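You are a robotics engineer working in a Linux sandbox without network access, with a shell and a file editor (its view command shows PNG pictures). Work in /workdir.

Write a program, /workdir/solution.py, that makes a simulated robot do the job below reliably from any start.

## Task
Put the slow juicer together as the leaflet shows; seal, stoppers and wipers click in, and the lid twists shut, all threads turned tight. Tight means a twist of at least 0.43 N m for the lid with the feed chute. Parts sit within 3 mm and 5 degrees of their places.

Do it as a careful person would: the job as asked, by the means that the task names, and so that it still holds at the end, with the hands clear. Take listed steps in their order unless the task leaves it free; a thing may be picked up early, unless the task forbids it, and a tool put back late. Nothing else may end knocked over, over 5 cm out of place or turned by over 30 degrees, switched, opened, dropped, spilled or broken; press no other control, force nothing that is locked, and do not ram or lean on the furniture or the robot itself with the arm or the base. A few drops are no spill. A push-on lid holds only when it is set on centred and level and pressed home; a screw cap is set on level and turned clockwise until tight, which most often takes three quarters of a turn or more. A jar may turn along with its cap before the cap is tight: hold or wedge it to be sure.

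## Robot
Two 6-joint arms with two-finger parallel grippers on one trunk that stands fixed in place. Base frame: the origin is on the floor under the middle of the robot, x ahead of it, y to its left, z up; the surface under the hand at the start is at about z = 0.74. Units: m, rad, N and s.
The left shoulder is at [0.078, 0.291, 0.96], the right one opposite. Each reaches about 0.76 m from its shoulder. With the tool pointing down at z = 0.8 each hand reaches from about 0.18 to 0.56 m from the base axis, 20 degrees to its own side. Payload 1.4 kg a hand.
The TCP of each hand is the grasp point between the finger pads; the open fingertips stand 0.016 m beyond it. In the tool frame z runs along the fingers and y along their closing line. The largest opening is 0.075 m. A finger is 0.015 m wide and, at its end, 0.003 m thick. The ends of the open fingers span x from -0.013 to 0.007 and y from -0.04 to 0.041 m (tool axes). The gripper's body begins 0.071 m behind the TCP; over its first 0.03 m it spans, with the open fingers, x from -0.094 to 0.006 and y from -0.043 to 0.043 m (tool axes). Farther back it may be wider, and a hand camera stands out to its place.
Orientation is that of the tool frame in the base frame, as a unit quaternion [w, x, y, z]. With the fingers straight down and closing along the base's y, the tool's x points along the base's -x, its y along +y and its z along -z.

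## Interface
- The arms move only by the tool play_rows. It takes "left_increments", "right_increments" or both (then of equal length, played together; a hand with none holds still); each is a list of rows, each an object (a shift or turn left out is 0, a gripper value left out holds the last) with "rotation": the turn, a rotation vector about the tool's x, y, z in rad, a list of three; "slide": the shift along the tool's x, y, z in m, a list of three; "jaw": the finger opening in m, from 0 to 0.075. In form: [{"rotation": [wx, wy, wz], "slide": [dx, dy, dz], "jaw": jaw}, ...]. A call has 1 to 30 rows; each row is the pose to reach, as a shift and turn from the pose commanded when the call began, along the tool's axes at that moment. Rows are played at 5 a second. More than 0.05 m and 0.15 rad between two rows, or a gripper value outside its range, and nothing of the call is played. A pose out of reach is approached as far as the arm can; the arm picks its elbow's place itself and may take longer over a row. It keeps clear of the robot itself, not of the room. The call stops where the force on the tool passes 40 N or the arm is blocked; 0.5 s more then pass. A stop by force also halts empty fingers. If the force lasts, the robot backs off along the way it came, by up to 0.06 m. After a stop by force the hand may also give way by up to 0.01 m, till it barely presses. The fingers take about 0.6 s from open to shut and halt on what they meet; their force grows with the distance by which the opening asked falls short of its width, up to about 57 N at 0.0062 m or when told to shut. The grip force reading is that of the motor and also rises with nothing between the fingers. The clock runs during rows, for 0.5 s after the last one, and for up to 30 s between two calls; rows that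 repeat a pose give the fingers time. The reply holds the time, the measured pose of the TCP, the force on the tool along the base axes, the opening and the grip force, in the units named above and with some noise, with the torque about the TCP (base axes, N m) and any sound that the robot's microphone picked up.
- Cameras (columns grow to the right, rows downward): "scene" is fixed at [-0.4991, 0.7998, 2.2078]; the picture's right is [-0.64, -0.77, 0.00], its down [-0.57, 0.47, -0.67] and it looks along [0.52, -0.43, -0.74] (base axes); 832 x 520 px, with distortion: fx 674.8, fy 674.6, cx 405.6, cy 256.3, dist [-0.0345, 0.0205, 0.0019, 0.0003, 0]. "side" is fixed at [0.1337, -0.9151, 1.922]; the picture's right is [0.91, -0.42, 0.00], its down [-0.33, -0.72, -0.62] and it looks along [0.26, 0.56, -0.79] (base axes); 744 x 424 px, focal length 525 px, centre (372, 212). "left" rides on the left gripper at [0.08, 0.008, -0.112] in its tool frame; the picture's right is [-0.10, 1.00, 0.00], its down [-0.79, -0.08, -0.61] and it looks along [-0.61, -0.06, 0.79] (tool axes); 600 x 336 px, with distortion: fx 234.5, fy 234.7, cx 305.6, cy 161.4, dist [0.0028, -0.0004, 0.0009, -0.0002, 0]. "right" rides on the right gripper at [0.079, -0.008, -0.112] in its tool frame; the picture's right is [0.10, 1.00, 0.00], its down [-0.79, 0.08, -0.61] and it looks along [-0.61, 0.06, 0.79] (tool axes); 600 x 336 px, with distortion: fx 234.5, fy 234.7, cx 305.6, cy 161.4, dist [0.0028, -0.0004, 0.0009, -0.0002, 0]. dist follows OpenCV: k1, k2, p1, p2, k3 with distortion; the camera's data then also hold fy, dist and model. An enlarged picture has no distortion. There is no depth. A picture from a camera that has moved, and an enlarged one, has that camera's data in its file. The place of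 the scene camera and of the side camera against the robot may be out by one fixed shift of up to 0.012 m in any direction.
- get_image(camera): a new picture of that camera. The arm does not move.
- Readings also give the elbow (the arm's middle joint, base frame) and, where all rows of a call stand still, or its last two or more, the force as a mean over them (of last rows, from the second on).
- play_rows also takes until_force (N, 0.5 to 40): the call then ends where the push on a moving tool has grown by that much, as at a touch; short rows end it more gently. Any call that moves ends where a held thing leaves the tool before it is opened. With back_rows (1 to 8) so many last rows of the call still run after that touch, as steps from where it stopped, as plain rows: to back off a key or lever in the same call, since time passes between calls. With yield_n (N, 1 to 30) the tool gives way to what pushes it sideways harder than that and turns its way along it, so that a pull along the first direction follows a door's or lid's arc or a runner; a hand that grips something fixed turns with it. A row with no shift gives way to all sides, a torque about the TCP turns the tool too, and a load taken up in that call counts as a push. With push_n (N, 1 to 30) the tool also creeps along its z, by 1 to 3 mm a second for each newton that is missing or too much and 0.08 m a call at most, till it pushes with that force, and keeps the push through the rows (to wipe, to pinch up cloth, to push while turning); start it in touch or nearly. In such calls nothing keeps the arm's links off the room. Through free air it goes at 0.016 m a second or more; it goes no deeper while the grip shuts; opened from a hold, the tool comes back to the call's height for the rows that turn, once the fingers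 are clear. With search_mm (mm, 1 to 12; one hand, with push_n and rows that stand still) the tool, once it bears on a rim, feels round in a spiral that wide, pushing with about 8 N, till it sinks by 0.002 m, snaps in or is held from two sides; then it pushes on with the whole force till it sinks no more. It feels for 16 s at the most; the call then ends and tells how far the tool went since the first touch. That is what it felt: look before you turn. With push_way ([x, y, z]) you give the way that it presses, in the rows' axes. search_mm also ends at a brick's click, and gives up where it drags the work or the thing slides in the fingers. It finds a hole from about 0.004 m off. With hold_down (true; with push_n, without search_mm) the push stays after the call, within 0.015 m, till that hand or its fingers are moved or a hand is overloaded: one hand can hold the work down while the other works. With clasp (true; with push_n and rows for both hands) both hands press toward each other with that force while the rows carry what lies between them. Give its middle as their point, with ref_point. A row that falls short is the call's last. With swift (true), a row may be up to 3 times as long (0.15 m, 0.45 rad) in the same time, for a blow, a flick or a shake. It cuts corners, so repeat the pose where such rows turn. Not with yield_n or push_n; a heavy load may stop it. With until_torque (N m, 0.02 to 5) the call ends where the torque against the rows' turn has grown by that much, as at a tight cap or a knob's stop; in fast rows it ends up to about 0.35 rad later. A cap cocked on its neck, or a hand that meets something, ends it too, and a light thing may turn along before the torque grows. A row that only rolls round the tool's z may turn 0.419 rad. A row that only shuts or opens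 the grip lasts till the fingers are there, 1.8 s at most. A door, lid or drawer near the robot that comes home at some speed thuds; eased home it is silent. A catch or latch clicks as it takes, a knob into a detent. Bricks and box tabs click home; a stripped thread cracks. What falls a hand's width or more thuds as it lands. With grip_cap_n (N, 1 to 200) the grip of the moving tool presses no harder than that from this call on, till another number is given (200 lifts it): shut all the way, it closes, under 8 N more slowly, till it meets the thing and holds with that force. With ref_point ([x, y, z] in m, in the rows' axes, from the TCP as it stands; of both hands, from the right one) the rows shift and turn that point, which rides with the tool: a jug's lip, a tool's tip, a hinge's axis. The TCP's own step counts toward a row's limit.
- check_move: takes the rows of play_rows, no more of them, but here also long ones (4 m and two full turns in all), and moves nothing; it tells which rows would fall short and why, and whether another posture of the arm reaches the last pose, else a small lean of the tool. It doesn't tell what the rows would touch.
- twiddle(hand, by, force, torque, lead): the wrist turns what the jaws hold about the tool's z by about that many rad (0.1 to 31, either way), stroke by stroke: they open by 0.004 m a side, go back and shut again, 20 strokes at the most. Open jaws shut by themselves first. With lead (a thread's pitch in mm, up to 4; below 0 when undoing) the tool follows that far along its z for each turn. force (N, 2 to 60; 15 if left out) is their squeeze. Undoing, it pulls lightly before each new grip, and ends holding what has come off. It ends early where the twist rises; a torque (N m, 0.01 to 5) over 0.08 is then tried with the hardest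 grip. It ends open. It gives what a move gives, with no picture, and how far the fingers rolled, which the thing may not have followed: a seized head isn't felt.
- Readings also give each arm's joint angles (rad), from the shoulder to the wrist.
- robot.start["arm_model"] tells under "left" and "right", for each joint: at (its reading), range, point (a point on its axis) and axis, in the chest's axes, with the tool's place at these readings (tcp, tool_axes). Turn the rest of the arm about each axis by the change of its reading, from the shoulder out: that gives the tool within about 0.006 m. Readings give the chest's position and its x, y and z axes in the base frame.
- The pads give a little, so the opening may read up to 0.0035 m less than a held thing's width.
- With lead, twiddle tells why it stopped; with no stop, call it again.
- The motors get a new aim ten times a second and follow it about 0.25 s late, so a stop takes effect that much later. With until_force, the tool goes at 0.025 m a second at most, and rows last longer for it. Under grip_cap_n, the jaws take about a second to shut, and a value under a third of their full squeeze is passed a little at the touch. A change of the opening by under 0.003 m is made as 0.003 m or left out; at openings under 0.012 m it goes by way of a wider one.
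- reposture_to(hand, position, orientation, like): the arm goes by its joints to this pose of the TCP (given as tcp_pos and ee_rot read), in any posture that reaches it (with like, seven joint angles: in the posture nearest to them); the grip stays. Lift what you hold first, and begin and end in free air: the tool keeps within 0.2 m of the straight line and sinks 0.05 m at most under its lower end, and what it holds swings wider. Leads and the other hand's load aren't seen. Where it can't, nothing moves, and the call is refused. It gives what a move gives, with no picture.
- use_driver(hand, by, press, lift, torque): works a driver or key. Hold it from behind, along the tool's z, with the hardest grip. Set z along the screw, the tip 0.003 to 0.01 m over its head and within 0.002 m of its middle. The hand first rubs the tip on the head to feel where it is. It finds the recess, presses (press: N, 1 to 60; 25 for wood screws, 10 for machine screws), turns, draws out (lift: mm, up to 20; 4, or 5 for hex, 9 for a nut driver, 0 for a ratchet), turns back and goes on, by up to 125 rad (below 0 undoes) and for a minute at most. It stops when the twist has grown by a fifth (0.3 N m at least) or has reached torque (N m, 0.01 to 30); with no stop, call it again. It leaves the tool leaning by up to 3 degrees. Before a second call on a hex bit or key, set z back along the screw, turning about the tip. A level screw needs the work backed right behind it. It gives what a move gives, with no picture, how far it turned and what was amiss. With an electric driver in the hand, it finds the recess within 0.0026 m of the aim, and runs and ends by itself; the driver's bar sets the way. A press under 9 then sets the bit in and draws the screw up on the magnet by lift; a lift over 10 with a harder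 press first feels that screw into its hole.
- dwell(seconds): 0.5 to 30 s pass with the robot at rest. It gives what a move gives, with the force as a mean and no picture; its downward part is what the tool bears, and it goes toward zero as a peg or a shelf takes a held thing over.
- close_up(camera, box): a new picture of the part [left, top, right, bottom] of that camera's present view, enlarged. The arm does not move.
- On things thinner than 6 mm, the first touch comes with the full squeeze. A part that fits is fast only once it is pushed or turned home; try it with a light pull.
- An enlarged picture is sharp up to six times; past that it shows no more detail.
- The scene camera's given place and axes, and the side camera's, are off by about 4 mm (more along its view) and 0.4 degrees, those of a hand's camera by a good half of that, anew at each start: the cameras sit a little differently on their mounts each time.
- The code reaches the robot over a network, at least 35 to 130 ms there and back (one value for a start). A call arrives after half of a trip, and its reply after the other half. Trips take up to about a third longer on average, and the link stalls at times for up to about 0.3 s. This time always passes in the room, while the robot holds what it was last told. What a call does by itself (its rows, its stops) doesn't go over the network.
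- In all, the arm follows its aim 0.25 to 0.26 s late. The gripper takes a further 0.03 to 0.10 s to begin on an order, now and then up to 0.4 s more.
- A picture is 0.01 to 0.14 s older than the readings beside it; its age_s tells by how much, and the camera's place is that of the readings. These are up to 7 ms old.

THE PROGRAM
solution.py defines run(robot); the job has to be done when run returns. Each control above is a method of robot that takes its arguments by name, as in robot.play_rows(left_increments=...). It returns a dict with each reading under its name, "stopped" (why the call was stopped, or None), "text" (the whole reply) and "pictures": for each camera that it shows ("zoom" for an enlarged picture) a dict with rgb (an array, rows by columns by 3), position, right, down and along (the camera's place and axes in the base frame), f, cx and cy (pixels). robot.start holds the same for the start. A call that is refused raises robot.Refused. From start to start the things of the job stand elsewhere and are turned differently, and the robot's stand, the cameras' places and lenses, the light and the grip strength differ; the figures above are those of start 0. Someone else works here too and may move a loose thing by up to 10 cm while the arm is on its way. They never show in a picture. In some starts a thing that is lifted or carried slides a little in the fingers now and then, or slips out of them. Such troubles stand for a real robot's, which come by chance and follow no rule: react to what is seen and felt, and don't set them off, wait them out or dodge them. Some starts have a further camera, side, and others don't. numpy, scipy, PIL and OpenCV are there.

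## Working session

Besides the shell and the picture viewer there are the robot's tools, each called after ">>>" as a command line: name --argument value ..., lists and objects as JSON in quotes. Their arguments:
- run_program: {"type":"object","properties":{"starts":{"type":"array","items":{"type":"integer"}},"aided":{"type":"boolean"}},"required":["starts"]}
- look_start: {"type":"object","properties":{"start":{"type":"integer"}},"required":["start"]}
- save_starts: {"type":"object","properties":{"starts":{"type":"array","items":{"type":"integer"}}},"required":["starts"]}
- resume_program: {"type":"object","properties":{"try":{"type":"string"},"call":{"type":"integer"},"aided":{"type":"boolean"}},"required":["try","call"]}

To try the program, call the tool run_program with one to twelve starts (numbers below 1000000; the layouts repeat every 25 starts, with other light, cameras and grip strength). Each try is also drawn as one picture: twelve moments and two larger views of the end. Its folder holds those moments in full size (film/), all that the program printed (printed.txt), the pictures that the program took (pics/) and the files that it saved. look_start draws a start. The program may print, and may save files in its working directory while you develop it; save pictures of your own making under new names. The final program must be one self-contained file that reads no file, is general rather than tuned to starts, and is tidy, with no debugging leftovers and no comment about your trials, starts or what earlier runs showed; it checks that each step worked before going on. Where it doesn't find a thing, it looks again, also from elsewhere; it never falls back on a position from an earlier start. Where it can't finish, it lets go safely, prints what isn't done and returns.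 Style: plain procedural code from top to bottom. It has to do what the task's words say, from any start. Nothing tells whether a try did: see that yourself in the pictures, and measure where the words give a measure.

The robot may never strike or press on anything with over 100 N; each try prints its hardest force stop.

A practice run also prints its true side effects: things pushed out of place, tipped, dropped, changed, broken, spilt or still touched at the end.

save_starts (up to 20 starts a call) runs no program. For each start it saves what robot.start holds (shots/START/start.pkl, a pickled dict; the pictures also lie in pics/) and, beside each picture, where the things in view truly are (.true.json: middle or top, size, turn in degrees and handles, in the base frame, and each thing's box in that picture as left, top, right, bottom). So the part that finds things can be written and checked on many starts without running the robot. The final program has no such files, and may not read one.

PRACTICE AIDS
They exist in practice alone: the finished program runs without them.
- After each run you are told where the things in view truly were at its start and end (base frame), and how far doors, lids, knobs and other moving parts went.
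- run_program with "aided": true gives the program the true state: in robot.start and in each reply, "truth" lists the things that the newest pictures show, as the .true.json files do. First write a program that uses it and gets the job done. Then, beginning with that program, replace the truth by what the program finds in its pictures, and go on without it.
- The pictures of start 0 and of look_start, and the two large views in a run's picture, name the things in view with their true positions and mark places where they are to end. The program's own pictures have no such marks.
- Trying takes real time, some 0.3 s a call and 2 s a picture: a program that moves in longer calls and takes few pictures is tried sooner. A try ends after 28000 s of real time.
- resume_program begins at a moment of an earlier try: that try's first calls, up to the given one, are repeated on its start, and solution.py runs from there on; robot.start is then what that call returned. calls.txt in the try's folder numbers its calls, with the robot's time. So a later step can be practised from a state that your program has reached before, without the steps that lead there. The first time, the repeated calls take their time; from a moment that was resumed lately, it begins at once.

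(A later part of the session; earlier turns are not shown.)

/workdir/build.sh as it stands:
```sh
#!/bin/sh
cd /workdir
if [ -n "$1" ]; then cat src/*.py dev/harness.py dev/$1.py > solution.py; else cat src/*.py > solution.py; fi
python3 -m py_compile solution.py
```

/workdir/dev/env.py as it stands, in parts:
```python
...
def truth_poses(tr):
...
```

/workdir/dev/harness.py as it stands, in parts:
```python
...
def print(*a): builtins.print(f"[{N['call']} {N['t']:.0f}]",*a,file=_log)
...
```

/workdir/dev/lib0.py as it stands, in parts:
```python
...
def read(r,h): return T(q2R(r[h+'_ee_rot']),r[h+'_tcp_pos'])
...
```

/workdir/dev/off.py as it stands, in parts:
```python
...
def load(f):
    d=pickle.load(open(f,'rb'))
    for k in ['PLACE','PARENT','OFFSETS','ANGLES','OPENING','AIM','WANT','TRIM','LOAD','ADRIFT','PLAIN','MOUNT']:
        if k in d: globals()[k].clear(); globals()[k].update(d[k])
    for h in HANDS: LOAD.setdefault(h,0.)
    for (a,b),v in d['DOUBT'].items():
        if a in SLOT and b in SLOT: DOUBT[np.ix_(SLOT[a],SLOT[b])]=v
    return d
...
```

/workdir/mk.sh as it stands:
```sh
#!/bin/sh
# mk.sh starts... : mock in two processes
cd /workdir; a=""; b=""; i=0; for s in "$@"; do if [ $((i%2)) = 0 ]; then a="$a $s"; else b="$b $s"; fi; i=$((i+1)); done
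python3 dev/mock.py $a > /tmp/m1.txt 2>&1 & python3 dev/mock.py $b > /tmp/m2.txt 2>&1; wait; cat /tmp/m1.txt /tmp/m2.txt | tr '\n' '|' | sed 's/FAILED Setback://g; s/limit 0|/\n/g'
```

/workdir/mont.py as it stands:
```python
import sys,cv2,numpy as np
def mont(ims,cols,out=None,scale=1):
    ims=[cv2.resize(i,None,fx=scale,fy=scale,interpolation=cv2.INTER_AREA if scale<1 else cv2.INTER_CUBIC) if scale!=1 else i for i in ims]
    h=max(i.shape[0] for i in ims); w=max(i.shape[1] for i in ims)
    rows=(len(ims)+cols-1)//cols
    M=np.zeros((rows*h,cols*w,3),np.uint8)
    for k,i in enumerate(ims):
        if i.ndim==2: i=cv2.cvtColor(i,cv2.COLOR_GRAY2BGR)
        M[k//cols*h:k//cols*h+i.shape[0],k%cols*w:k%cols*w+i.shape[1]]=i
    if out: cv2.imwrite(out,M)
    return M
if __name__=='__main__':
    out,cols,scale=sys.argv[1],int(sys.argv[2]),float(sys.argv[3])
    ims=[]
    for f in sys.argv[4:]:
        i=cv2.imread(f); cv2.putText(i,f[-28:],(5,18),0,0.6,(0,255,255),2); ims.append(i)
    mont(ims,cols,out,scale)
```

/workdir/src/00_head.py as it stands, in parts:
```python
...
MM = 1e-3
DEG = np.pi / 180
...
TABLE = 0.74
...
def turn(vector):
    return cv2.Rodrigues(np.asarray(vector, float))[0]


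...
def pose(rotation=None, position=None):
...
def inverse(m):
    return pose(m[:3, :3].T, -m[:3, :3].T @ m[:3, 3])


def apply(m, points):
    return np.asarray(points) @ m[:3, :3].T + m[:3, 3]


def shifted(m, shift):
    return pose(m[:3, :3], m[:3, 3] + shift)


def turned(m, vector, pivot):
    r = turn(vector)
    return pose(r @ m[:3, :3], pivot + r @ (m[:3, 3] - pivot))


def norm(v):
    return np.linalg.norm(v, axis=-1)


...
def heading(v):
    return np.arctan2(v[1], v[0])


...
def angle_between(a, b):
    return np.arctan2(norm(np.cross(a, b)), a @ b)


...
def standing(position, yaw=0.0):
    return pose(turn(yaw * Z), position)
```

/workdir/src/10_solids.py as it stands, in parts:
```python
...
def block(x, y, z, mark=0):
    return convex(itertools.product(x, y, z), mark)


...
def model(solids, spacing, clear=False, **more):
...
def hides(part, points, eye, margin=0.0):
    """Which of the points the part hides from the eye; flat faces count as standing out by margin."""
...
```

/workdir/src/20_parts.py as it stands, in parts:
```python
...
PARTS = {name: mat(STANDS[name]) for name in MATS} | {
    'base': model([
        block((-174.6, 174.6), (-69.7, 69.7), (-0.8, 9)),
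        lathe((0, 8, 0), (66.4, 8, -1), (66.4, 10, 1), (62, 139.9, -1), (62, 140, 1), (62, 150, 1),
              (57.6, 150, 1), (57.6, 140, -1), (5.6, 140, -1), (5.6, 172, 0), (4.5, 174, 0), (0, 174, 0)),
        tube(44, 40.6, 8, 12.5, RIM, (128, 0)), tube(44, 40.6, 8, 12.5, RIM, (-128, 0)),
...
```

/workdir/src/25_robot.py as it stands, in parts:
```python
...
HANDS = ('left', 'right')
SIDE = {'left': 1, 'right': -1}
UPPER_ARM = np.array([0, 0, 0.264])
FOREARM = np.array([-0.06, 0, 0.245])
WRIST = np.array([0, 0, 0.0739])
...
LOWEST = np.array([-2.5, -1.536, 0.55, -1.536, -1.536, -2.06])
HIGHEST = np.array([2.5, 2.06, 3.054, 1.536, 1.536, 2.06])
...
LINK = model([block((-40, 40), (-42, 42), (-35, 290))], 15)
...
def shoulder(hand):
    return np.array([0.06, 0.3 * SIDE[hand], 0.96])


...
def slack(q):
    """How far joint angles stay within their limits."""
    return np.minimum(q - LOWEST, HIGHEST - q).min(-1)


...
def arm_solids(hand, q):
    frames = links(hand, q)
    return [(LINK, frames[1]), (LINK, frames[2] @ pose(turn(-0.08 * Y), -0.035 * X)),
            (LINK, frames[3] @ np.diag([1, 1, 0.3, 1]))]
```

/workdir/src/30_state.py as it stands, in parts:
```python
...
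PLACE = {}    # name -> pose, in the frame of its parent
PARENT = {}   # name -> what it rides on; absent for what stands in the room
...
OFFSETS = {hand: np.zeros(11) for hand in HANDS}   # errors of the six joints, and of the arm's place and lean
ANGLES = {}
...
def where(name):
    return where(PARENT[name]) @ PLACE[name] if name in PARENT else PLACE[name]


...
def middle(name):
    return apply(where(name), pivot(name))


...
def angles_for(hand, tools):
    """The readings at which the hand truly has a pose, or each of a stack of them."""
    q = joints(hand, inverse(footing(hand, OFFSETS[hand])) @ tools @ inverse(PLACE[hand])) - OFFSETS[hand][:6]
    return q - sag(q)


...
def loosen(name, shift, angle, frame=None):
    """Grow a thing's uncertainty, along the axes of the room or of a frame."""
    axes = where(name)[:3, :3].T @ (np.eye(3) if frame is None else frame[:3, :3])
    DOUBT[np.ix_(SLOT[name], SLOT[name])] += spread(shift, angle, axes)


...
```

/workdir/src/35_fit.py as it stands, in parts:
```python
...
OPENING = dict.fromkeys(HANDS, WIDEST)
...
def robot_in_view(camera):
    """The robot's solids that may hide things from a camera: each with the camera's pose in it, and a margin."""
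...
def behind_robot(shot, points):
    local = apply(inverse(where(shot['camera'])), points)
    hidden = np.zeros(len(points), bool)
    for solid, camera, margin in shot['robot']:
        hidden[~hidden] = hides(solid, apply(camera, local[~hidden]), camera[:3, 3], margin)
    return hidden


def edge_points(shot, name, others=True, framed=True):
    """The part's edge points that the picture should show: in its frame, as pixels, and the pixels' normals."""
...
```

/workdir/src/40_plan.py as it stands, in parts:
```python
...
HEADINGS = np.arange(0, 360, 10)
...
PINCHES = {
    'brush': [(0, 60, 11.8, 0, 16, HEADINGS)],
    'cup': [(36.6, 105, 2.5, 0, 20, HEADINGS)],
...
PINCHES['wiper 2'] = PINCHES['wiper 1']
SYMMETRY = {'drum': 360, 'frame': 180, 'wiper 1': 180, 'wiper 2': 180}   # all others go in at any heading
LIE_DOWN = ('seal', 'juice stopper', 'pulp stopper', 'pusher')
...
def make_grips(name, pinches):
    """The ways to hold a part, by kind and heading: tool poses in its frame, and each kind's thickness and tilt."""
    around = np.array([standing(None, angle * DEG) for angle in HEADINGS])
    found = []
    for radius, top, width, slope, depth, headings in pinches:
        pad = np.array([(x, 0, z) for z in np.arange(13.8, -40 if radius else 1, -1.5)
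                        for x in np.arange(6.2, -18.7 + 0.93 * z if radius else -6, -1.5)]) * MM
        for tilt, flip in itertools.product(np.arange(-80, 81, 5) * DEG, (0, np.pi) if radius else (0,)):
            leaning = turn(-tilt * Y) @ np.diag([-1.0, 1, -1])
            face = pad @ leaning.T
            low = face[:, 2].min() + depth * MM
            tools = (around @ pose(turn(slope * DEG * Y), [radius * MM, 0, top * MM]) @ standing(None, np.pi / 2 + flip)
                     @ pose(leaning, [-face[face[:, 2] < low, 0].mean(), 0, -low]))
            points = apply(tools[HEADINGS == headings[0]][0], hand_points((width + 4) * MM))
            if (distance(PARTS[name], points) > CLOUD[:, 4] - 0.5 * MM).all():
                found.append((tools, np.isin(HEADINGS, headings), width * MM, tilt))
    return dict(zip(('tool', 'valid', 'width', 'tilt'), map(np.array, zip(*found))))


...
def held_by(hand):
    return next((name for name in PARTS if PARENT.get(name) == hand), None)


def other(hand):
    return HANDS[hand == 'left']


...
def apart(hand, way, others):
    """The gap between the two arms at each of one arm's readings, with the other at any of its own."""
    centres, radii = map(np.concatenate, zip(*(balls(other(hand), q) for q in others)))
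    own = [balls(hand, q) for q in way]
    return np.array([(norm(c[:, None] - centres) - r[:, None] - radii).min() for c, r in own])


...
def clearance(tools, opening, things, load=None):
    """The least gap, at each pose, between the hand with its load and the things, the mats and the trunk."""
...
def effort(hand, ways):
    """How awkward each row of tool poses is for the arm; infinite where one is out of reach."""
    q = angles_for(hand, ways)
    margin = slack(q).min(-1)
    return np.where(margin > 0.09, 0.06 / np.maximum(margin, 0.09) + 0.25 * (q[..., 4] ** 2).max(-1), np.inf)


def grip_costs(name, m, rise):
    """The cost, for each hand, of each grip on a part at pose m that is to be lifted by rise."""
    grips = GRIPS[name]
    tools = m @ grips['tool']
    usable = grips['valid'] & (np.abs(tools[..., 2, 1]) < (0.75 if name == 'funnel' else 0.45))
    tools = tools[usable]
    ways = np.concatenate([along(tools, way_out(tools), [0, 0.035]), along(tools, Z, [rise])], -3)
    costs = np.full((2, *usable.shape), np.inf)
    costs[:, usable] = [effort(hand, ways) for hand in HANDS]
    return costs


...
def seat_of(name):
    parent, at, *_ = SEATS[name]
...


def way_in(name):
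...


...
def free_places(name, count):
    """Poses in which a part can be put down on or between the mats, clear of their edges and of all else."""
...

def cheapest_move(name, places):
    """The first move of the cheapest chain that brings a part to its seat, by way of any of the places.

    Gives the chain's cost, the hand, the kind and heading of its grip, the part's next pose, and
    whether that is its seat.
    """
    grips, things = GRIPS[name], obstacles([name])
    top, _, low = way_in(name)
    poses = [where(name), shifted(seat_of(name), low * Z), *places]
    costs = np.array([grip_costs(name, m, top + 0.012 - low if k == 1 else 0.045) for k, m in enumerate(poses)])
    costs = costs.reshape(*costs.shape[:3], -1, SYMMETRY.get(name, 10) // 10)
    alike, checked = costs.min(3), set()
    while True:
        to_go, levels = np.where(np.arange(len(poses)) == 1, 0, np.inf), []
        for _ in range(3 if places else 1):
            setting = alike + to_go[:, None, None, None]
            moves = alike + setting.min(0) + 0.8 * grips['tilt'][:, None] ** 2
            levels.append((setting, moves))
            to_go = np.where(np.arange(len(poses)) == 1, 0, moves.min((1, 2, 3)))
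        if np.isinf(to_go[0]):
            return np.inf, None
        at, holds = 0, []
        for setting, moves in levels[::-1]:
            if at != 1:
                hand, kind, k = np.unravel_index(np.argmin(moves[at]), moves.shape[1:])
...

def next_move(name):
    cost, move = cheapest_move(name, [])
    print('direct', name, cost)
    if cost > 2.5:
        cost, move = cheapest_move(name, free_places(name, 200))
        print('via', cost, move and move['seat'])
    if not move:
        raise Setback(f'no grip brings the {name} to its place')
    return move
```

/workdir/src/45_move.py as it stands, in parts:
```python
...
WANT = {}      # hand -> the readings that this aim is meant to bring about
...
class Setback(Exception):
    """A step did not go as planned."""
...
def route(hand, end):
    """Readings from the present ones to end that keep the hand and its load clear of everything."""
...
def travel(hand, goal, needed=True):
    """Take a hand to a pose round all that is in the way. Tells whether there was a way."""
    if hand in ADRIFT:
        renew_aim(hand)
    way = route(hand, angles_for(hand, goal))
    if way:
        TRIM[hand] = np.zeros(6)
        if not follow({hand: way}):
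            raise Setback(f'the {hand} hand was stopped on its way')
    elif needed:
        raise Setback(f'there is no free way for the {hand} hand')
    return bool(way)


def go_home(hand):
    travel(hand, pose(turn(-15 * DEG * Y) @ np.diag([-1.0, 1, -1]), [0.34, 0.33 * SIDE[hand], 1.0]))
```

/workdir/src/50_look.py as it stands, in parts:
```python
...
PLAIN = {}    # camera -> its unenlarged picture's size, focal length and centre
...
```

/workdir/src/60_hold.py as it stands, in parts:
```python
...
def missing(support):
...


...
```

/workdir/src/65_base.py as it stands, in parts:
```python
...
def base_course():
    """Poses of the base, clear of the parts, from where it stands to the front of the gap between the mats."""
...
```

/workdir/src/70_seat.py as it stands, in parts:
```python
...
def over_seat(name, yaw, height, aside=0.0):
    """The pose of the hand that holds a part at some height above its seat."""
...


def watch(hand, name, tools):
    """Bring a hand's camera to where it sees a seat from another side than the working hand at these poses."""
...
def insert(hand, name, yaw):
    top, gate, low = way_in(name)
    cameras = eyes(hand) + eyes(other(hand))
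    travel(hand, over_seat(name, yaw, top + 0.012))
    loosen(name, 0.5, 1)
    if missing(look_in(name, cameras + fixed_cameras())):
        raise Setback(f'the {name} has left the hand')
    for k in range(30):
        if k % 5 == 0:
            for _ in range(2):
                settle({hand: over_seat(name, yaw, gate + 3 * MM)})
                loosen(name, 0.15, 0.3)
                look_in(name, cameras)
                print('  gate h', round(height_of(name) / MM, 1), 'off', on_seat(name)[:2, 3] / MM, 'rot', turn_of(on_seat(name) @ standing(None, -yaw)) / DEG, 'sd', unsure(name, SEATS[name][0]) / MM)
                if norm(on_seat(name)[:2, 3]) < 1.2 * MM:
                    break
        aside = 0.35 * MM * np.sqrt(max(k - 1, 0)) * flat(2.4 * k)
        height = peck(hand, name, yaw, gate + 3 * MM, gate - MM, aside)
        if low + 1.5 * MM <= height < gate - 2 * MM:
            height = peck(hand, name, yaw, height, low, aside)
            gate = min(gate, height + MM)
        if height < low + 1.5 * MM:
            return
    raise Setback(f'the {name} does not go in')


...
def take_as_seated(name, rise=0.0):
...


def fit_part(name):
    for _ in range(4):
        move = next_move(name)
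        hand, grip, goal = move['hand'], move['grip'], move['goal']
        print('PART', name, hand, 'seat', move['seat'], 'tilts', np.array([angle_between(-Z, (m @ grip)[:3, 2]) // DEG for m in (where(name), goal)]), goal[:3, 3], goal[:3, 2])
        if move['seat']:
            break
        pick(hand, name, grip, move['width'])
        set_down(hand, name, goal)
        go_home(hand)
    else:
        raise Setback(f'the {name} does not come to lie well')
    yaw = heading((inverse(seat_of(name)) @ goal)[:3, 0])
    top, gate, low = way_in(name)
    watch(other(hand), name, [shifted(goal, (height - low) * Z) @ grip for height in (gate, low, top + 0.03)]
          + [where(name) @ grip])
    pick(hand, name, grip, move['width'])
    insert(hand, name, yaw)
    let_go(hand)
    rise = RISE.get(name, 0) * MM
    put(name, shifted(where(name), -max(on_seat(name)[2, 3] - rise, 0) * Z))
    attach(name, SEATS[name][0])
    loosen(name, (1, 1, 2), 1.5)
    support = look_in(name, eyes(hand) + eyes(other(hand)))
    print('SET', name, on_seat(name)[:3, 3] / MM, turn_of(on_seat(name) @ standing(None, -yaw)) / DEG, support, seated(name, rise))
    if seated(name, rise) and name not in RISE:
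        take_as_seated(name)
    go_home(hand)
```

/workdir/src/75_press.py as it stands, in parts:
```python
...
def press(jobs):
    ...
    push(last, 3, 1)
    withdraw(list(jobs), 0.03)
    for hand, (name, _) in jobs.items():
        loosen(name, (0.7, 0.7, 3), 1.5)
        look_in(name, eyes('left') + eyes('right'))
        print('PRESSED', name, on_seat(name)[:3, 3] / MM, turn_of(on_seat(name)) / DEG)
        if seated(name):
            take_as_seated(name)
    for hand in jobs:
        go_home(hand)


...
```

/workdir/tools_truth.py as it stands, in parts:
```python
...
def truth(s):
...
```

```bash
cd /workdir && sed -i 's/hand_points((width + 4) \* MM)/hand_points((width + 5) * MM)/' src/40_plan.py && ./build.sh m4; ./mk.sh 1 4 16 17; cat > /tmp/t.py <<'E'
exec(open('/workdir/dev/off.py').read())
for s,h in((5,'right'),(7,'left')):
    load(f'/tmp/mock/000_start{s}/fail.pkl'); n=held_by(h); names=[k for k in PLACE if k in PARTS and k!=n]
    top=way_in(n)[0]; print(s,n,'base',where('base')[:2,3],heading(where('base')[:3,0])/DEG,'other',where(other(h))[:3,3], 'own',where(h)[:3,3],WANT[h]/DEG, 'apart',apart(h,[WANT[h]],[WANT[other(h)]]))
    print({o:int(g) for o in names if (g:=clearance([where(h)],OPENING[h],[(PARTS[o],where(o))],n)[0]/MM)<19})
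E
python3 /tmp/t.py; grep -h PART /tmp/mock/000_start[57]/log.txt | cut -c1-120; grep -h 'PART\|look' /tmp/mock/000_start8/log.txt | tail -3
```

```text
 there is no free way for the right hand|1 sim 380 calls 226 cpu 26 
16 sim 864 calls 532 cpu 33 
 no grip brings the brush to its place|4 sim 49 calls 25 cpu 15 
 no grip brings the brush to its place|17 sim 53 calls 26 cpu 21 
5 beaker base [0.42 0.03] -89.99996113602253 other [0.54 0.19 0.9 ] own [ 0.52 -0.18  0.88] [13.09 27.34 97.13 20.32 -3.99 -5.67] apart [0.24]
{}
7 drum base [ 0.29 -0.  ] -100.0000592855345 other [ 0.39 -0.12  1.07] own [0.54 0.3  0.86] [ 0.61 42.87 71.89 47.9  10.7  31.01] apart [0.33]
{}
[27 54] PART brush right seat True tilts [45. 45.] [ 0.37 -0.05  0.75] [ 0. -0.  1.]
[57 105] PART cup right seat True tilts [19. 19.] [ 0.42 -0.1   0.75] [ 0. -0.  1.]
[76 138] PART beaker right seat True tilts [35. 34.] [0.42 0.15 0.75] [ 0. -0.  1.]
[28 57] PART brush right seat True tilts [40. 49.] [ 0.23 -0.07  0.75] [0. 0. 1.]
[57 104] PART cup right seat True tilts [10.  9.] [ 0.27 -0.13  0.75] [0. 0. 1.]
[76 134] PART beaker right seat True tilts [14. 14.] [0.31 0.12 0.75] [0. 0. 1.]
[97 172] PART sieve right seat True tilts [14. 14.] [0.31 0.12 0.83] [0. 0. 1.]
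[117 210] PART drum left seat True tilts [19. 20.] [ 0.29 -0.    0.88] [0. 0. 1.]
[313 501]   look le:frame:285 le:drum:197 ri:frame:509 ri:drum:334
[315 504] PART wiper 1 left seat True tilts [19. 20.] [ 0.3  -0.04  0.92] [0. 0. 1.]
[320 511]   look le:wiper 1:0
```

```bash
cd /workdir && python3 - <<'E'
def sub(f,a,b,c=1):
    s=open(f).read(); assert a in s,(f,a); open(f,'w').write(s.replace(a,b,c))
sub('src/40_plan.py',"(0, 60, 11.8, 0, 16, HEADINGS)","(0, 60, 11.8, 0, 16, np.roll(HEADINGS, -9))")
sub('src/70_seat.py',"""    top, gate, low = way_in(name)
    watch(other(hand), name, [shifted(goal, (height - low) * Z) @ grip for height in (gate, low, top + 0.03)]
          + [where(name) @ grip])
""","")
sub('src/70_seat.py',"""    loosen(name, 0.5, 1)
    if missing(look_in""","""    watch(other(hand), name, [over_seat(name, yaw, height) for height in (gate, low, top + 0.03)])
    loosen(name, 0.5, 1)
    if missing(look_in""")
sub('src/70_seat.py',"""        take_as_seated(name)
    go_home(hand)""","""        take_as_seated(name)
    go_home(hand)
    go_home(other(hand))""")
E
./build.sh m4; cat > /tmp/t.py <<'E'
import sys; sys.argv=['x']
exec(open('/workdir/dev/off.py').read())
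from tools_truth import truth
load('/tmp/mock/000_start4/fail.pkl')
for n in list(PLACE):
    if n in PARTS: PLACE.pop(n)
for h in HANDS: OFFSETS[h][:]=0; PLACE[h]=np.eye(4)
for s in range(20):
    tr=truth(s); T=truth_poses(tr); PLACE.update(T)
    w=min([t for t in tr if t['name']=='silicone wiper'],key=lambda t:t['centre'][1]); b=[t for t in tr if 'brush' in t['name']][0]
    for n,t,a,o in(('left mat',w,90,(167,116)),('right mat',b,0,(171,-68))): PLACE[n]=standing([*t['centre'][:2],TABLE],(t['yaw']+a)*DEG)@pose(None,[o[0]*MM,o[1]*MM,0])
    PLACE['base']=base_course()[-1]; out=[]
    for sym in(10,360):
        SYMMETRY['brush']=sym; c,m=cheapest_move('brush',[])
        out.append((round(c,1),)+((m['hand'][0],[int(angle_between(-Z,(x@m['grip'])[:3,2])/DEG) for x in(where('brush'),m['goal'])],int(heading((inverse(seat_of('brush'))@m['goal'])[:3,0])/DEG),(where('brush')@m['grip'])[:3,0].round(1)) if m else ()))
    print(s,PLACE['base'][:2,3],int(heading(PLACE['base'][:3,0])/DEG),middle('brush')[:2],*[' '.join(map(str,o))+' |' for o in out])
E
python3 /tmp/t.py
```

```text
0 [ 0.34 -0.06] -90 [ 0.3  -0.32] 2.1 r [35, 55] 30 [-0.  -0.8 -0.6] | 2.2 r [35, 55] 0 [-0.  -0.8 -0.6] |
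1 [ 0.3  -0.02] -90 [ 0.25 -0.29] 1.9 r [40, 50] 20 [ 0.  -0.8 -0.6] | 2.2 r [35, 55] 0 [ 0.  -0.8 -0.6] |
2 [ 0.3  -0.07] -90 [ 0.28 -0.37] inf | inf |
3 [0.3  0.02] -90 [ 0.25 -0.28] 1.8 r [40, 50] 20 [-0.  -0.8 -0.6] | 2.5 r [36, 55] 0 [ 0.1 -0.8 -0.6] |
4 [ 0.3 -0.1] -90 [ 0.26 -0.39] inf | inf |
5 [0.42 0.03] -90 [ 0.4  -0.26] 1.4 r [45, 45] 30 [-0.  -0.7 -0.7] | 1.9 r [45, 45] 0 [ 0.1 -0.7 -0.7] |
6 [ 0.37 -0.05] -90 [ 0.37 -0.34] 3.5 r [31, 60] 9 [ 0.  -0.9 -0.5] | 3.8 r [31, 60] 0 [ 0.  -0.9 -0.5] |
7 [ 0.29 -0.  ] -100 [ 0.25 -0.28] 1.7 r [40, 50] 40 [-0.  -0.8 -0.6] | 4.8 r [39, 54] 0 [ 0.2 -0.8 -0.5] |
8 [0.3  0.02] -90 [ 0.25 -0.28] 1.9 r [40, 50] 59 [-0.  -0.8 -0.6] | 2.9 r [41, 50] 0 [ 0.1 -0.8 -0.6] |
9 [ 0.33 -0.07] -90 [ 0.3  -0.34] inf | inf |
10 [0.3  0.03] -90 [ 0.27 -0.27] 1.5 r [40, 50] 40 [-0.1 -0.8 -0.6] | 2.3 r [41, 50] 0 [ 0.  -0.8 -0.6] |
11 [ 0.39 -0.09] -90 [ 0.33 -0.37] inf | inf |
12 [0.32 0.03] -90 [ 0.31 -0.27] 1.5 r [45, 45] 40 [-0.  -0.7 -0.7] | 2.2 r [41, 50] 0 [ 0.1 -0.8 -0.6] |
13 [ 0.28 -0.  ] -80 [ 0.25 -0.3 ] 2.0 r [35, 55] 0 [-0.  -0.8 -0.6] | 2.0 r [35, 55] 0 [-0.  -0.8 -0.6] |
14 [ 0.44 -0.02] -90 [ 0.39 -0.28] 1.6 r [40, 50] 20 [ 0.  -0.8 -0.6] | 1.7 r [40, 50] 0 [ 0.  -0.8 -0.6] |
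15 [0.3  0.01] -90 [ 0.26 -0.3 ] 2.3 r [35, 55] 30 [ 0.  -0.8 -0.6] | inf |
16 [ 0.38 -0.04] -90 [ 0.35 -0.33] 2.0 r [35, 55] 0 [-0.  -0.8 -0.6] | 2.0 r [35, 55] 0 [-0.  -0.8 -0.6] |
17 [ 0.32 -0.08] -90 [ 0.29 -0.38] inf | inf |
18 [0.37 0.04] -80 [ 0.35 -0.23] inf | inf |
19 [0.4  0.07] -90 [ 0.35 -0.23] 1.5 r [50, 40] -119 [-0.  -0.6 -0.8] | 2.1 r [45, 45] 0 [ 0.1 -0.7 -0.7] |
```

```bash
cd /workdir && python3 - <<'E'
def sub(f,a,b,c=1):
    s=open(f).read(); assert a in s,(f,a); open(f,'w').write(s.replace(a,b,c))
sub('src/40_plan.py',"(0, 60, 11.8, 0, 16, np.roll(HEADINGS, -9))","(0, top, 11.8, 0, 16, np.roll(HEADINGS, -9)) for top in (60, 106)")
E
sed -i 's/(where(.brush.)@m\[.grip.\])\[:3,0\].round(1))/int(m["grip"][2,3]\/MM),round(m["grip"][2,0],1))/' /tmp/t.py; python3 /tmp/t.py
```

```text
0 [ 0.34 -0.06] -90 [ 0.3  -0.32] 1.8 r [25, 65] 0 101 -0.9 | 1.8 r [25, 65] 0 101 -0.9 |
1 [ 0.3  -0.02] -90 [ 0.25 -0.29] 1.9 r [40, 50] 20 57 0.8 | 2.0 r [26, 64] 0 101 -0.9 |
2 [ 0.3  -0.07] -90 [ 0.28 -0.37] 2.0 r [26, 64] -10 101 -0.9 | 2.1 r [20, 70] 0 100 -0.9 |
3 [0.3  0.02] -90 [ 0.25 -0.28] 1.8 r [40, 50] 20 57 0.8 | 2.1 r [20, 70] 0 100 -0.9 |
4 [ 0.3 -0.1] -90 [ 0.26 -0.39] 2.0 r [26, 64] -10 101 -0.9 | 2.3 r [20, 70] 0 100 -0.9 |
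5 [0.42 0.03] -90 [ 0.4  -0.26] 1.4 r [45, 45] 30 57 0.7 | 1.9 r [45, 45] 0 57 0.7 |
6 [ 0.37 -0.05] -90 [ 0.37 -0.34] 1.9 r [26, 64] -20 101 -0.9 | 2.0 r [26, 64] 0 101 -0.9 |
7 [ 0.29 -0.  ] -100 [ 0.25 -0.28] 1.7 r [40, 50] 40 57 0.8 | 2.1 r [26, 64] 0 101 -0.9 |
8 [0.3  0.02] -90 [ 0.25 -0.28] 1.9 r [40, 50] 59 57 0.8 | 2.1 r [20, 70] 0 100 -0.9 |
9 [ 0.33 -0.07] -90 [ 0.3  -0.34] 2.8 r [14, 80] -20 98 -1.0 | 2.9 r [14, 80] 0 98 -1.0 |
10 [0.3  0.03] -90 [ 0.27 -0.27] 1.5 r [40, 50] 40 57 0.8 | 2.0 r [26, 64] 0 101 -0.9 |
11 [ 0.39 -0.09] -90 [ 0.33 -0.37] 2.5 r [10, 80] -109 98 -1.0 | 3.4 r [10, 80] 0 98 1.0 |
12 [0.32 0.03] -90 [ 0.31 -0.27] 1.5 r [45, 45] 40 57 0.7 | 2.1 r [22, 70] 0 100 -0.9 |
13 [ 0.28 -0.  ] -80 [ 0.25 -0.3 ] 2.0 r [26, 64] -10 101 -0.9 | 2.0 r [35, 55] 0 56 0.8 |
14 [ 0.44 -0.02] -90 [ 0.39 -0.28] 1.6 r [40, 50] 20 57 0.8 | 1.7 r [40, 50] 0 57 0.8 |
15 [0.3  0.01] -90 [ 0.26 -0.3 ] 2.0 r [26, 64] 0 101 -0.9 | 2.0 r [26, 64] 0 101 -0.9 |
16 [ 0.38 -0.04] -90 [ 0.35 -0.33] 1.9 r [26, 64] -30 101 -0.9 | 2.0 r [35, 55] 0 56 0.8 |
17 [ 0.32 -0.08] -90 [ 0.29 -0.38] 2.5 r [17, 75] -20 99 -1.0 | 2.7 r [15, 75] 0 99 -1.0 |
18 [0.37 0.04] -80 [ 0.35 -0.23] 1.7 r [45, 45] -119 103 0.7 | 2.2 r [17, 75] 0 99 -1.0 |
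19 [0.4  0.07] -90 [ 0.35 -0.23] 1.5 r [50, 40] -119 58 0.6 | 2.0 r [20, 70] 0 100 -0.9 |
```

```bash
cd /workdir && python3 - <<'E'
def sub(f,a,b,c=1):
    s=open(f).read(); assert a in s,(f,a); open(f,'w').write(s.replace(a,b,c))
sub('src/40_plan.py',"SYMMETRY = {'drum': 360, 'frame': 180, 'wiper 1': 180, 'wiper 2': 180}   # all others go in at any heading","""# after how many degrees a part looks as in the leaflet again (all others are round), and after how many it fits again
LOOKS = {'brush': 360, 'drum': 360, 'frame': 180, 'wiper 1': 180, 'wiper 2': 180}
FITS = LOOKS | {'brush': 10}""")
sub('src/40_plan.py',"def cheapest_move(name, places):","def cheapest_move(name, symmetry, places=()):")
sub('src/40_plan.py',"SYMMETRY.get(name, 10) // 10","symmetry.get(name, 10) // 10")
s=open('src/40_plan.py').read(); a=s.index('def next_move')
s=s[:a]+'''def next_move(name):
    cost, move = cheapest_move(name, LOOKS)
    print('direct', name, cost)
    if cost > 3:
        cost, move = cheapest_move(name, FITS, free_places(name, 200) if name != 'brush' else ())
        print('via', name, cost, move and move['seat'])
    if not move:
        raise Setback(f'no grip brings the {name} to its place')
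    return move
'''
open('src/40_plan.py','w').write(s)
E
./build.sh m4; timeout 570 ./mk.sh 0 1 2 3 4 5 6 7 8 9 10 11 12 13 14 15 16 17 18 19;  grep -A1 'via' /tmp/mock/000_start*/log.txt | grep -v '^--'| cut -c15-150 | sed 's/.log.txt.\[[0-9 ]*\]//'
```

```text
0 sim 880 calls 539 cpu 27 limit 5|2 sim 893 calls 546 cpu 29 limit 5| there is no free way for the right hand|4 sim 396 calls 228 cpu 20 limit 1|6 sim 884 calls 543 cpu 23 
8 sim 950 calls 585 cpu 27 
10 sim 902 calls 544 cpu 20 
12 sim 884 calls 541 cpu 20 
14 sim 866 calls 540 cpu 22 
16 sim 916 calls 559 cpu 23 
18 sim 923 calls 569 cpu 24 
 the strainer is not where it was|1 sim 696 calls 424 cpu 25 
3 sim 895 calls 543 cpu 26 
5 sim 931 calls 572 cpu 31 
7 sim 898 calls 543 cpu 27 limit 7|9 sim 896 calls 561 cpu 23 
11 sim 930 calls 575 cpu 31 
13 sim 899 calls 543 cpu 25 limit 18|15 sim 882 calls 549 cpu 22 
 there is no free way for the right hand|17 sim 460 calls 261 cpu 21 limit 14|19 sim 886 calls 552 cpu 22 
start1 via pulp stopper 3.2748599834432293 True
start1 PART pulp stopper right seat True tilts [16. 79.] [ 0.3  -0.11  0.92] [0. 0. 1.]
start11 via brush 2.5208742876546966 True
start11 PART brush right seat True tilts [10. 79.] [ 0.33 -0.17  0.75] [ 0. -0.  1.]
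start11 via seal 1.3703418319953564 False
start11 PART seal left seat False tilts [29. 29.] [ 0.52 -0.04  0.74] [-0.  0.  1.]
start17 via seal 1.466949690576742 False
start17 PART seal left seat False tilts [42. 30.] [0.46 0.01 0.74] [0. 0. 1.]
start2 via brush 1.9877545941475758 True
start2 PART brush right seat True tilts [26. 65.] [ 0.26 -0.16  0.75] [ 0. -0.  1.]
start5 via drum 2.0720648763183833 False
start5 PART drum left seat False tilts [50. 49.] [ 0.6  -0.05  0.74] [-0.  0.  1.]
start5 via drum 1.0690860794855452 False
start5 PART drum right seat False tilts [34. 34.] [ 0.46 -0.39  0.75] [-0. -0.  1.]
start8 via seal 1.225008251127756 False
start8 PART seal left seat False tilts [37. 34.] [0.52 0.38 0.75] [0. 0. 1.]
start8 via pusher 1.3831484337343196 False
start8 PART pusher right seat False tilts [50. 34.] [ 0.46 -0.33  0.75] [-0. -0.  1.]
```

```bash
cd /workdir && for s in 0 2 4 7 13 17; do awk '/PART|CLICK/{p=$4" "$5} /LIMIT/{if(p!=q) print "'$s'",p,$0; q=p}' /tmp/mock/000_start$s/log.txt | cut -c1-130; done;  for s in 1 4 17; do grep -v '^    \|^Trace' /tmp/mock/000_start$s/log.txt | tail -10 | cut -c1-130 | sed 's/.*line [0-9]*, in//' | tr '\n' '|'; grep PART /tmp/mock/000_start$s/log.txt | tail -1; done; cat > /tmp/t.py <<'E'
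exec(open('/workdir/dev/off.py').read())
for s,h in((4,'right'),(17,'right')):
    load(f'/tmp/mock/000_start{s}/fail.pkl'); n=held_by(h); names=[k for k in PLACE if k in PARTS and k!=n]
    print(s,n,'base',where('base')[:2,3],heading(where('base')[:3,0])/DEG,'other',where(other(h))[:3,3], 'own',where(h)[:3,3],WANT[h]/DEG, 'apart',apart(h,[WANT[h]],[WANT[other(h)]]))
    print({o:int(g) for o in names if (g:=clearance([where(h)],OPENING[h],[(PARTS[o],where(o))],n)[0]/MM)<19})
load(f'/tmp/mock/000_start1/fail.pkl'); print(where('left')[:3],middle('strainer'))
E
python3 /tmp/t.py
```

```text
0 drum left [132 241]   !! LIMIT right [-120.9   -26.92   89.65  182.42   -9.18 -177.03]
2 drum left [140 256]   !! LIMIT right [-145.07  -36.51  105.94  170.95    2.78 -161.7 ]
4 drum left [134 246]   !! LIMIT right [-114.83  -28.15   88.28  193.03  -16.85 -158.39]
7 drum left [133 249]   !! LIMIT right [-123.12  -25.4    85.39  184.59   -5.01  178.77]
13 brush right [52 100]   !! LIMIT right [ 175.23  -34.92  105.43  236.84   21.92 -143.61]
17 drum left [137 253]   !! LIMIT right [-158.02  -29.76   94.65  187.24   -3.82  172.2 ]
[421 693] PART strainer left seat True tilts [19. 19.] [ 0.3  -0.02  0.9 ] [0. 0. 1.]|[424 696]   look le:strainer:0| run| run| fit_part| pick| pick| reach_for|Setback: the strainer is not where it was|[424 696] END real 25 cpu 27|[421 693] PART strainer left seat True tilts [19. 19.] [ 0.3  -0.02  0.9 ] [0. 0. 1.]
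[228 396] PART pulp stopper right seat True tilts [39. 39.] [ 0.3  -0.19  0.92] [ 0. -0.  1.]| run| run| fit_part| pick| pick| reach_for| travel|Setback: there is no free way for the right hand|[228 396] END real 20 cpu 79|[228 396] PART pulp stopper right seat True tilts [39. 39.] [ 0.3  -0.19  0.92] [ 0. -0.  1.]
[259 458] at 0.012796911315336845|[260 458] width 29.6 28.6 0|[261 460]   look ri:pulp stopper:68| run| run| fit_part| insert| travel|Setback: there is no free way for the right hand|[261 460] END real 21 cpu 242|[251 439] PART pulp stopper right seat True tilts [24. 24.] [ 0.32 -0.17  0.92] [ 0. -0.  1.]
4 None base [ 0.3 -0.1] -89.99993317548781 other [0.34 0.33 1.  ] own [ 0.34 -0.33  1.  ] [ -6.13  -2.05 101.33  65.66  -1.6   -5.92] apart [0.49]
{}
17 pulp stopper base [ 0.32 -0.08] -90.00006549600947 other [0.34 0.33 1.  ] own [0.39 0.14 0.81] [ 50.77  61.29  49.82  49.49 -16.63 -39.44] apart [0.13]
{'base': 18, 'drum': 17}
[[-0.88  0.34  0.32  0.38]
 [ 0.32  0.94 -0.12  0.35]
 [-0.34 -0.   -0.94  0.86]] [0.36 0.3  0.78]
```

```bash
cd /workdir && cat > /tmp/t.py <<'E'
exec(open('/workdir/dev/off.py').read())
load(f'/tmp/mock/000_start1/fail.pkl'); c='left camera'; p=PLAIN[c]; sh=dict(p,robot=robot_in_view(c)); n='strainer'
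print(len(edge_points(sh,n,others=False)[0]),len(edge_points(sh,n)[0]))
P=apply(where(n),edge_points(sh,n,others=False)[0]); print(behind_robot(sh,P).mean(),where(c)[:3,3])
for o in PLACE:
    if o in PARTS: b=inverse(where(o)); print(o,hides(PARTS[o],apply(b,P),apply(b,where(c)[:3,3])).mean().round(2),end=', ')
print(where('base')[:3,3],PARENT)
E
python3 /tmp/t.py
```

```text
401 0
1.0 [0.27 0.39 0.94]
left mat 0.0, right mat 0.0, base 0.0, beaker 0.0, sieve 0.0, cup 0.0, brush 0.0, drum 0.0, frame 0.0, strainer 0.34, auger 0.0, funnel 0.0, pusher 0.0, seal 0.0, juice stopper 0.0, pulp stopper 0.0, wiper 1 0.0, wiper 2 0.0, lid 0.0, [ 0.3  -0.02  0.74] {'left': 'left arm', 'left camera': 'left', 'right': 'right arm', 'right camera': 'right', 'brush': 'base', 'cup': 'base', 'beaker': 'base', 'sieve': 'beaker', 'drum': 'base', 'seal': 'drum', 'juice stopper': 'drum', 'pulp stopper': 'drum', 'frame': 'drum', 'wiper 1': 'frame', 'wiper 2': 'frame'}
```

```bash
cd /workdir && cat >> /tmp/t.py <<'E'
print()
for r in sh['robot']: print(behind_robot(dict(sh,robot=[r]),P).mean().round(2),end=' ')
print(where('right')[:3,3],ANGLES['right']/DEG,WANT['right']/DEG,OPENING)
E
python3 /tmp/t.py | tail -1; grep -v 'settle\|peck\|push' /tmp/mock/000_start1/log.txt | grep -B12 'PART strainer' | cut -c1-150
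```

```text
0.0 0.0 0.0 0.0 0.0 0.0 0.0 0.0 0.0 1.0 [ 0.16 -0.02  1.04] [ 67.25 -36.82 134.14  22.55  -6.73  -3.89] [ 67.25 -36.82 134.14  22.55  -6.73  -3.89] {'left': 0.014, 'right': 0.0}
[380 636]   look le:wiper 2:5 le:frame:0 ri:wiper 2:19 ri:frame:162 sc:wiper 2:0 sc:frame:0 si:wiper 2:0 si:frame:210
[381 639]   look le:wiper 2:0 le:frame:0 ri:wiper 2:18 ri:frame:121
[381 639]   gate h 40.4 off [-0.01 -0.  ] rot [-0.  0.  0.] sd 0.3662121071746266
[389 651]   look le:wiper 2:0 le:frame:0 ri:wiper 2:23 ri:frame:137
[389 651] SET wiper 2 [ 0.  0. -0.] [-0. -0.  0.] 0.7 True
[393 658] CHECKPOINT wiper 2
[393 658] CLICK {'left': ('wiper 2', array([ 0.22, -0.13, -0.97]))}
[399 669]   look le:wiper 2:0 le:frame:0 ri:wiper 2:12 ri:frame:34
[419 690]   look le:wiper 2:0 le:frame:0 ri:wiper 2:21 ri:frame:40
[419 690] PRESSED wiper 2 [ 0.  0. -0.] [-0. -0.  0.]
[421 693] CHECKPOINT C:wiper 2
[421 693] direct strainer 0.5910114440180096
[421 693] PART strainer left seat True tilts [19. 19.] [ 0.3  -0.02  0.9 ] [0. 0. 1.]
```

```bash
cd /workdir && python3 - <<'E'
def sub(f,a,b,c=1):
    s=open(f).read(); assert a in s,(f,a); open(f,'w').write(s.replace(a,b,c))
sub('src/25_robot.py',"""    return [(LINK, frames[1]), (LINK, frames[2] @ pose(turn(-0.08 * Y), -0.035 * X)),
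            (LINK, frames[3] @ np.diag([1, 1, 0.3, 1]))]""","""    return [(LINK, frames[1]), (LINK, frames[2] @ pose(turn(-0.08 * Y), -0.035 * X)), (KNUCKLE, frames[3])]""")
sub('src/25_robot.py',"TRUNK = ","KNUCKLE = model([block((-40, 40), (-42, 42), (-15, 87))], 15)\nTRUNK = ")
sub('src/25_robot.py','''    """How far joint angles stay within their limits."""
    return np.minimum(q - LOWEST, HIGHEST - q).min(-1)''','''    """How far joint angles stay within their limits, and the wrist in front of the shoulder."""
    pitches = np.cumsum(q[..., 1:4], -1)
    ahead = np.sin(pitches) @ [UPPER_ARM[2], FOREARM[2], WRIST[2]] + np.cos(pitches[..., 1]) * FOREARM[0]
    return np.minimum(np.minimum(q - LOWEST, HIGHEST - q).min(-1), 3 * (ahead - 0.03))''')
sub('src/40_plan.py',"""    costs[:, usable] = [effort(hand, ways) for hand in HANDS]
""","""    costs[:, usable] = [effort(hand, ways) + 0.3 * np.arccos(-tools[:, 2, 2].clip(-1, 1)) ** 2
                        + 3 * max(-SIDE[hand] * m[1, 3] - 0.1, 0) for hand in HANDS]
""")
sub('src/40_plan.py',"setting.min(0) + 0.8 * grips['tilt'][:, None] ** 2","setting.min(0) + 0.15 * grips['tilt'][:, None] ** 2 + 1")
sub('src/40_plan.py',"if cost > 3:","if cost > 3.5:")
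sub('src/45_move.py',"""    way = route(hand, angles_for(hand, goal))
    if way:""","""    way = route(hand, angles_for(hand, goal))
    if needed and not way and travel(other(hand), resting_pose(other(hand), 0.3), False):
        way = route(hand, angles_for(hand, goal))
    if way:""")
sub('src/45_move.py',"""def go_home(hand):
    travel(hand, pose(turn(-15 * DEG * Y) @ np.diag([-1.0, 1, -1]), [0.34, 0.33 * SIDE[hand], 1.0]))""","""def resting_pose(hand, aside=0.0):
    \"\"\"A pose over the hand's own mat, or swung aside from there by some length.\"\"\"
    m = pose(turn(-15 * DEG * Y) @ np.diag([-1.0, 1, -1]), [0.34, 0.33 * SIDE[hand], 1.0])
    return turned(m, aside / 0.28 * SIDE[hand] * Z, shoulder(hand))


def go_home(*hands):
    for hand in hands:
        if norm(where(hand)[:3, 3] - resting_pose(hand)[:3, 3]) > 0.03:
            travel(hand, resting_pose(hand))""")
sub('src/70_seat.py',"    go_home(hand)\n    go_home(other(hand))","    go_home(hand, other(hand))")
sub('src/75_press.py',"    for hand in jobs:\n        go_home(hand)","    go_home(*sorted(HANDS, key=lambda hand: hand not in jobs))")
E
./build.sh m4; timeout 570 ./mk.sh 0 1 2 3 4 5 6 7 8 9 10 11 12 13 14 15 16 17 18 19;  grep -A1 'via' /tmp/mock/000_start*/log.txt | grep -v '^--'| cut -c15-150 | sed 's/.log.txt.\[[0-9 ]*\]//'; cat > tl.sh <<'E'
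for s in "$@"; do echo -n "$s: "; grep PART /tmp/mock/000_start$s/log.txt | sed 's/.*PART \(...\).* \(.\)[a-z]* seat \(.\).*tilts \[ *\([0-9]*\)\. *\([0-9]*\).*/\1 \2\3 \4,\5/; s/T / /; s/\([0-9][0-9]*\),\1/\1/' | tr '\n' '|'; echo; done
E
sh tl.sh 0 1 2 3 4 5 6 7 8 9 10 11 12 13 14 15 16 17 18 19
```

```text
0 sim 879 calls 540 cpu 19 
2 sim 903 calls 553 cpu 20 
4 sim 893 calls 545 cpu 19 
6 sim 896 calls 548 cpu 16 
8 sim 962 calls 586 cpu 24 
10 sim 917 calls 553 cpu 18 
12 sim 894 calls 548 cpu 17 
14 sim 885 calls 546 cpu 19 
16 sim 936 calls 566 cpu 22 
18 sim 928 calls 571 cpu 22 
1 sim 903 calls 555 cpu 21 
3 sim 907 calls 551 cpu 18 
5 sim 919 calls 560 cpu 21 
7 sim 915 calls 548 cpu 20 
9 sim 904 calls 565 cpu 21 
11 sim 943 calls 578 cpu 29 
13 sim 899 calls 547 cpu 19 
15 sim 900 calls 555 cpu 19 
17 sim 949 calls 577 cpu 31 
19 sim 895 calls 554 cpu 19 
start1 via pulp stopper 3.9242832350733963 True
start1 PART pulp stopper right seat True tilts [16. 79.] [ 0.3  -0.11  0.92] [0. 0. 1.]
start11 via brush 2.847650106195882 True
start11 PART brush right seat True tilts [10. 79.] [ 0.33 -0.17  0.75] [ 0. -0.  1.]
start11 via seal 3.3505393983134124 False
start11 PART seal left seat False tilts [29. 29.] [ 0.52 -0.04  0.74] [-0.  0.  1.]
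start17 via seal 3.4755605593235632 False
start17 PART seal left seat False tilts [37. 34.] [0.46 0.01 0.74] [-0.  0.  1.]
start2 via brush 2.614343796579223 True
start2 PART brush right seat True tilts [26. 65.] [ 0.26 -0.16  0.75] [ 0. -0.  1.]
start5 via drum 4.276886132588702 False
start5 PART drum left seat False tilts [45. 45.] [0.68 0.36 0.75] [0. 0. 1.]
start8 via seal 3.198582763561796 False
start8 PART seal left seat False tilts [32. 40.] [0.5  0.39 0.75] [ 0. -0.  1.]
start8 via pusher 3.182012059240458 False
start8 PART pusher right seat False tilts [9. 9.] [ 0.39 -0.42  0.77] [-0.14  0.99  0.09]
0: bru r 25,64|cup r 14|bea r 14|sie r 9|dru l 25,24|sea l 19|jui l 19|pul r 27,39|fra l 25,24|wip l 29,30|wip l 34,35|str l 25,24|aug r 20,19|lid r 39|fun r 41|pus r 40,39|
1: bru r 265|cup r 15,14|bea r 15,14|sie r 15,14|dru l 19|sea l 20,19|jui l 9|pul r 16,79|fra l 19|wip l 25|wip l 29,30|str l 19|aug r 39|lid r 29|fun r 41|pus r 39|
2: bru r 265|cup r 14|bea r 9,10|sie r 10|dru l 19|sea l 19|jui l 25,24|pul l 34|fra l 20,19|wip l 29|wip l 29|str l 24|aug r 25,24|lid r 34|fun r 41|pus r 39|
3: bru r 20,69|cup r 14|bea r 19|sie r 14|dru l 19|sea l 15,14|jui l 19|pul l 19,20|fra l 19|wip l 25|wip l 25|str l 19,20|aug r 19|lid r 29|fun r 41|pus r 39|
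4: bru r 20,70|cup r 9|bea r 10|sie r 10|dru l 25,24|sea l 20,19|jui l 18,49|pul l 34|fra l 24|wip l 34|wip l 29|str l 25,24|aug r 19|lid r 29|fun r 41|pus r 39|
5: bru r 20,70|cup r 19|bea r 34|sie r 34,35|dru lF 45|dru l 44|sea l 20,19|jui l 19|pul l 29|fra l 25,24|wip l 34|wip l 34|str l 25,24|aug r 29|lid r 65,64|fun r 41|pus r 14,74|
6: bru r 175|cup r 14|bea r 19,20|sie r 14,15|dru l 39|sea l 19|jui l 19|pul l 34|fra l 25,24|wip l 34|wip l 29|str l 29|aug r 25,24|lid r 49|fun r 41|pus r 40,39|
7: bru r 264|cup r 14|bea r 14|sie r 14|dru l 19,20|sea l 15|jui l 19,20|pul l 14,15|fra l 20|wip l 25|wip l 25|str l 19,20|aug r 20,19|lid r 29|fun r 40|pus r 30,54|
8: bru r 20,69|cup r 14|bea r 15,14|sie r 14|dru l 19|sea lF 32,40|sea l 19|jui l 9,10|pul l 20,19|fra l 19|wip l 19,20|wip l 29,30|str l 19|aug r 20,19|lid r 29|fun r 41|pus rF 9|pus r 349|
9: bru r 14,80|cup r 14|bea r 14,15|sie r 9,10|dru l 25,24|sea l 19|jui l 19|pul l 34|fra l 25,24|wip l 34|wip l 29|str l 25,24|aug r 19|lid r 39|fun r 40|pus r 40,39|
10: bru r 265|cup r 14|bea r 20|sie r 15|dru l 19|sea l 15,14|jui l 9|pul l 14|fra l 19|wip l 19|wip l 25,24|str l 19|aug r 20,19|lid r 34|fun r 41|pus r 40,39|
11: bru r 10,79|cup r 14|bea r 15|sie r 14,15|dru l 34|sea lF 29|sea r 20,19|jui l 24|pul r 39|fra l 29|wip l 44|wip l 34|str l 34|aug r 25,24|lid r 44|fun r 41|pus r 40,39|
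12: bru r 14,74|cup r 14|bea r 20,19|sie r 19|dru l 19|sea l 14|jui l 20,19|pul l 19|fra l 19|wip l 19,20|wip l 29,30|str l 19|aug r 25,24|lid r 39|fun r 41|pus r 39|
13: bru r 20,70|cup r 14|bea r 10|sie r 10|dru l 19|sea l 14|jui l 9,10|pul l 19|fra l 19|wip l 19|wip l 29|str l 19|aug r 20,19|lid r 29|fun r 41|pus r 40,39|
14: bru r 40,50|cup r 20,19|bea r 20|sie r 19|dru l 44|sea l 25,24|jui l 19|pul l 40,39|fra l 25,24|wip l 29|wip l 40,39|str l 29|aug r 25,24|lid r 59|fun r 41|pus r 44|
15: bru r 264|cup r 14|bea r 14|sie r 14|dru l 19|sea l 15,14|jui l 15,14|pul l 19,20|fra l 19|wip l 19,20|wip l 29,30|str l 19|aug r 19|lid r 29|fun r 41|pus r 40,39|
16: bru r 20,69|cup r 14|bea r 19|sie r 14|dru l 49,50|sea l 19|jui l 19|pul l 9,64|fra l 25,24|wip l 39,40|wip l 34,35|str l 29|aug r 25,24|lid r 49|fun r 41|pus r 39|
17: bru r 15,75|cup r 14|bea r 15|sie r 10|dru l 44|sea lF 37,34|sea r 20,19|jui l 9|pul r 24|fra l 24|wip l 34|wip l 29|str l 25,24|aug r 19|lid r 34|fun r 41|pus r 40,39|
18: bru r 174|cup r 14|bea r 25,24|sie r 25,24|dru l 39|sea l 19|jui l 15,14|pul l 14,54|fra l 19|wip l 25|wip l 29,30|str l 25,24|aug r 25,24|lid r 49|fun r 41|pus r 44|
19: bru r 14,75|cup r 14|bea r 39|sie r 39|dru l 29|sea l 20,19|jui l 14|pul l 25,24|fra l 19|wip l 25,24|wip l 29|str l 25,24|aug r 29|lid r 554|fun r 41|pus r 49|
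```

>>> resume_program --try "027_start1" --call 403

```text
start 1: the program ran to its end; ended at 600 s after 7 calls; force stops 0; side effects: none; picture: runs/030_start1/film.png
truly, at the start (base frame, m): juicer motor base middle [0.465, 0.019, 0.827], turned -22.0 degrees; juice beaker middle [0.392, -0.248, 0.795], turned -120.0 degrees; foam sieve middle [0.323, -0.373, 0.762], turned -89.0 degrees; pulp cup middle [0.428, -0.357, 0.8], turned -89.0 degrees; cleaning brush middle [0.255, -0.287, 0.765], turned 1.0 degrees; juicing drum middle [0.582, 0.387, 0.786], turned 74.0 degrees; wiper frame middle [0.38, 0.455, 0.77], turned -90.0 degrees; steel strainer middle [0.364, 0.305, 0.777], turned 100.0 degrees; auger middle [0.633, -0.508, 0.771], turned 25.0 degrees; feed funnel middle [0.647, -0.381, 0.763], turned 7.0 degrees; food pusher middle [0.313, -0.498, 0.797], turned 19.0 degrees; shaft seal middle [0.269, 0.509, 0.76], turned 106.0 degrees; juice stopper middle [0.416, 0.205, 0.753], turned -170.0 degrees; pulp stopper middle [0.252, 0.201, 0.754], turned 68.0 degrees; silicone wiper middle [0.257, 0.31, 0.775], turned -90.0 degrees; silicone wiper middle [0.257, 0.255, 0.775], turned -90.0 degrees
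truly, at the end (base frame, m): juicer motor base middle [0.305, -0.011, 0.827], turned -93.0 degrees; juice beaker middle [0.307, 0.117, 0.797], turned -50.0 degrees; foam sieve middle [0.305, 0.117, 0.839], turned 91.0 degrees; pulp cup middle [0.296, -0.138, 0.802], turned -46.0 degrees; cleaning brush middle [0.251, -0.085, 0.813], turned 157.0 degrees; juicing drum middle [0.308, -0.011, 0.918], turned -92.0 degrees; wiper frame middle [0.38, 0.455, 0.77], turned -90.0 degrees; steel strainer middle [0.364, 0.305, 0.777], turned 101.0 degrees; auger middle [0.632, -0.508, 0.771], turned 25.0 degrees; feed funnel middle [0.647, -0.381, 0.763], turned 7.0 degrees; food pusher middle [0.313, -0.499, 0.797], turned 19.0 degrees; shaft seal middle [0.302, -0.01, 0.893], turned -4.0 degrees; juice stopper middle [0.306, 0.086, 0.928], turned 177.0 degrees; pulp stopper middle [0.252, 0.201, 0.754], turned 68.0 degrees; silicone wiper middle [0.257, 0.31, 0.775], turned -90.0 degrees; silicone wiper middle [0.257, 0.255, 0.775], turned -90.0 degrees
FAILED <run_path>.Setback: there is no free way for the right hand
```

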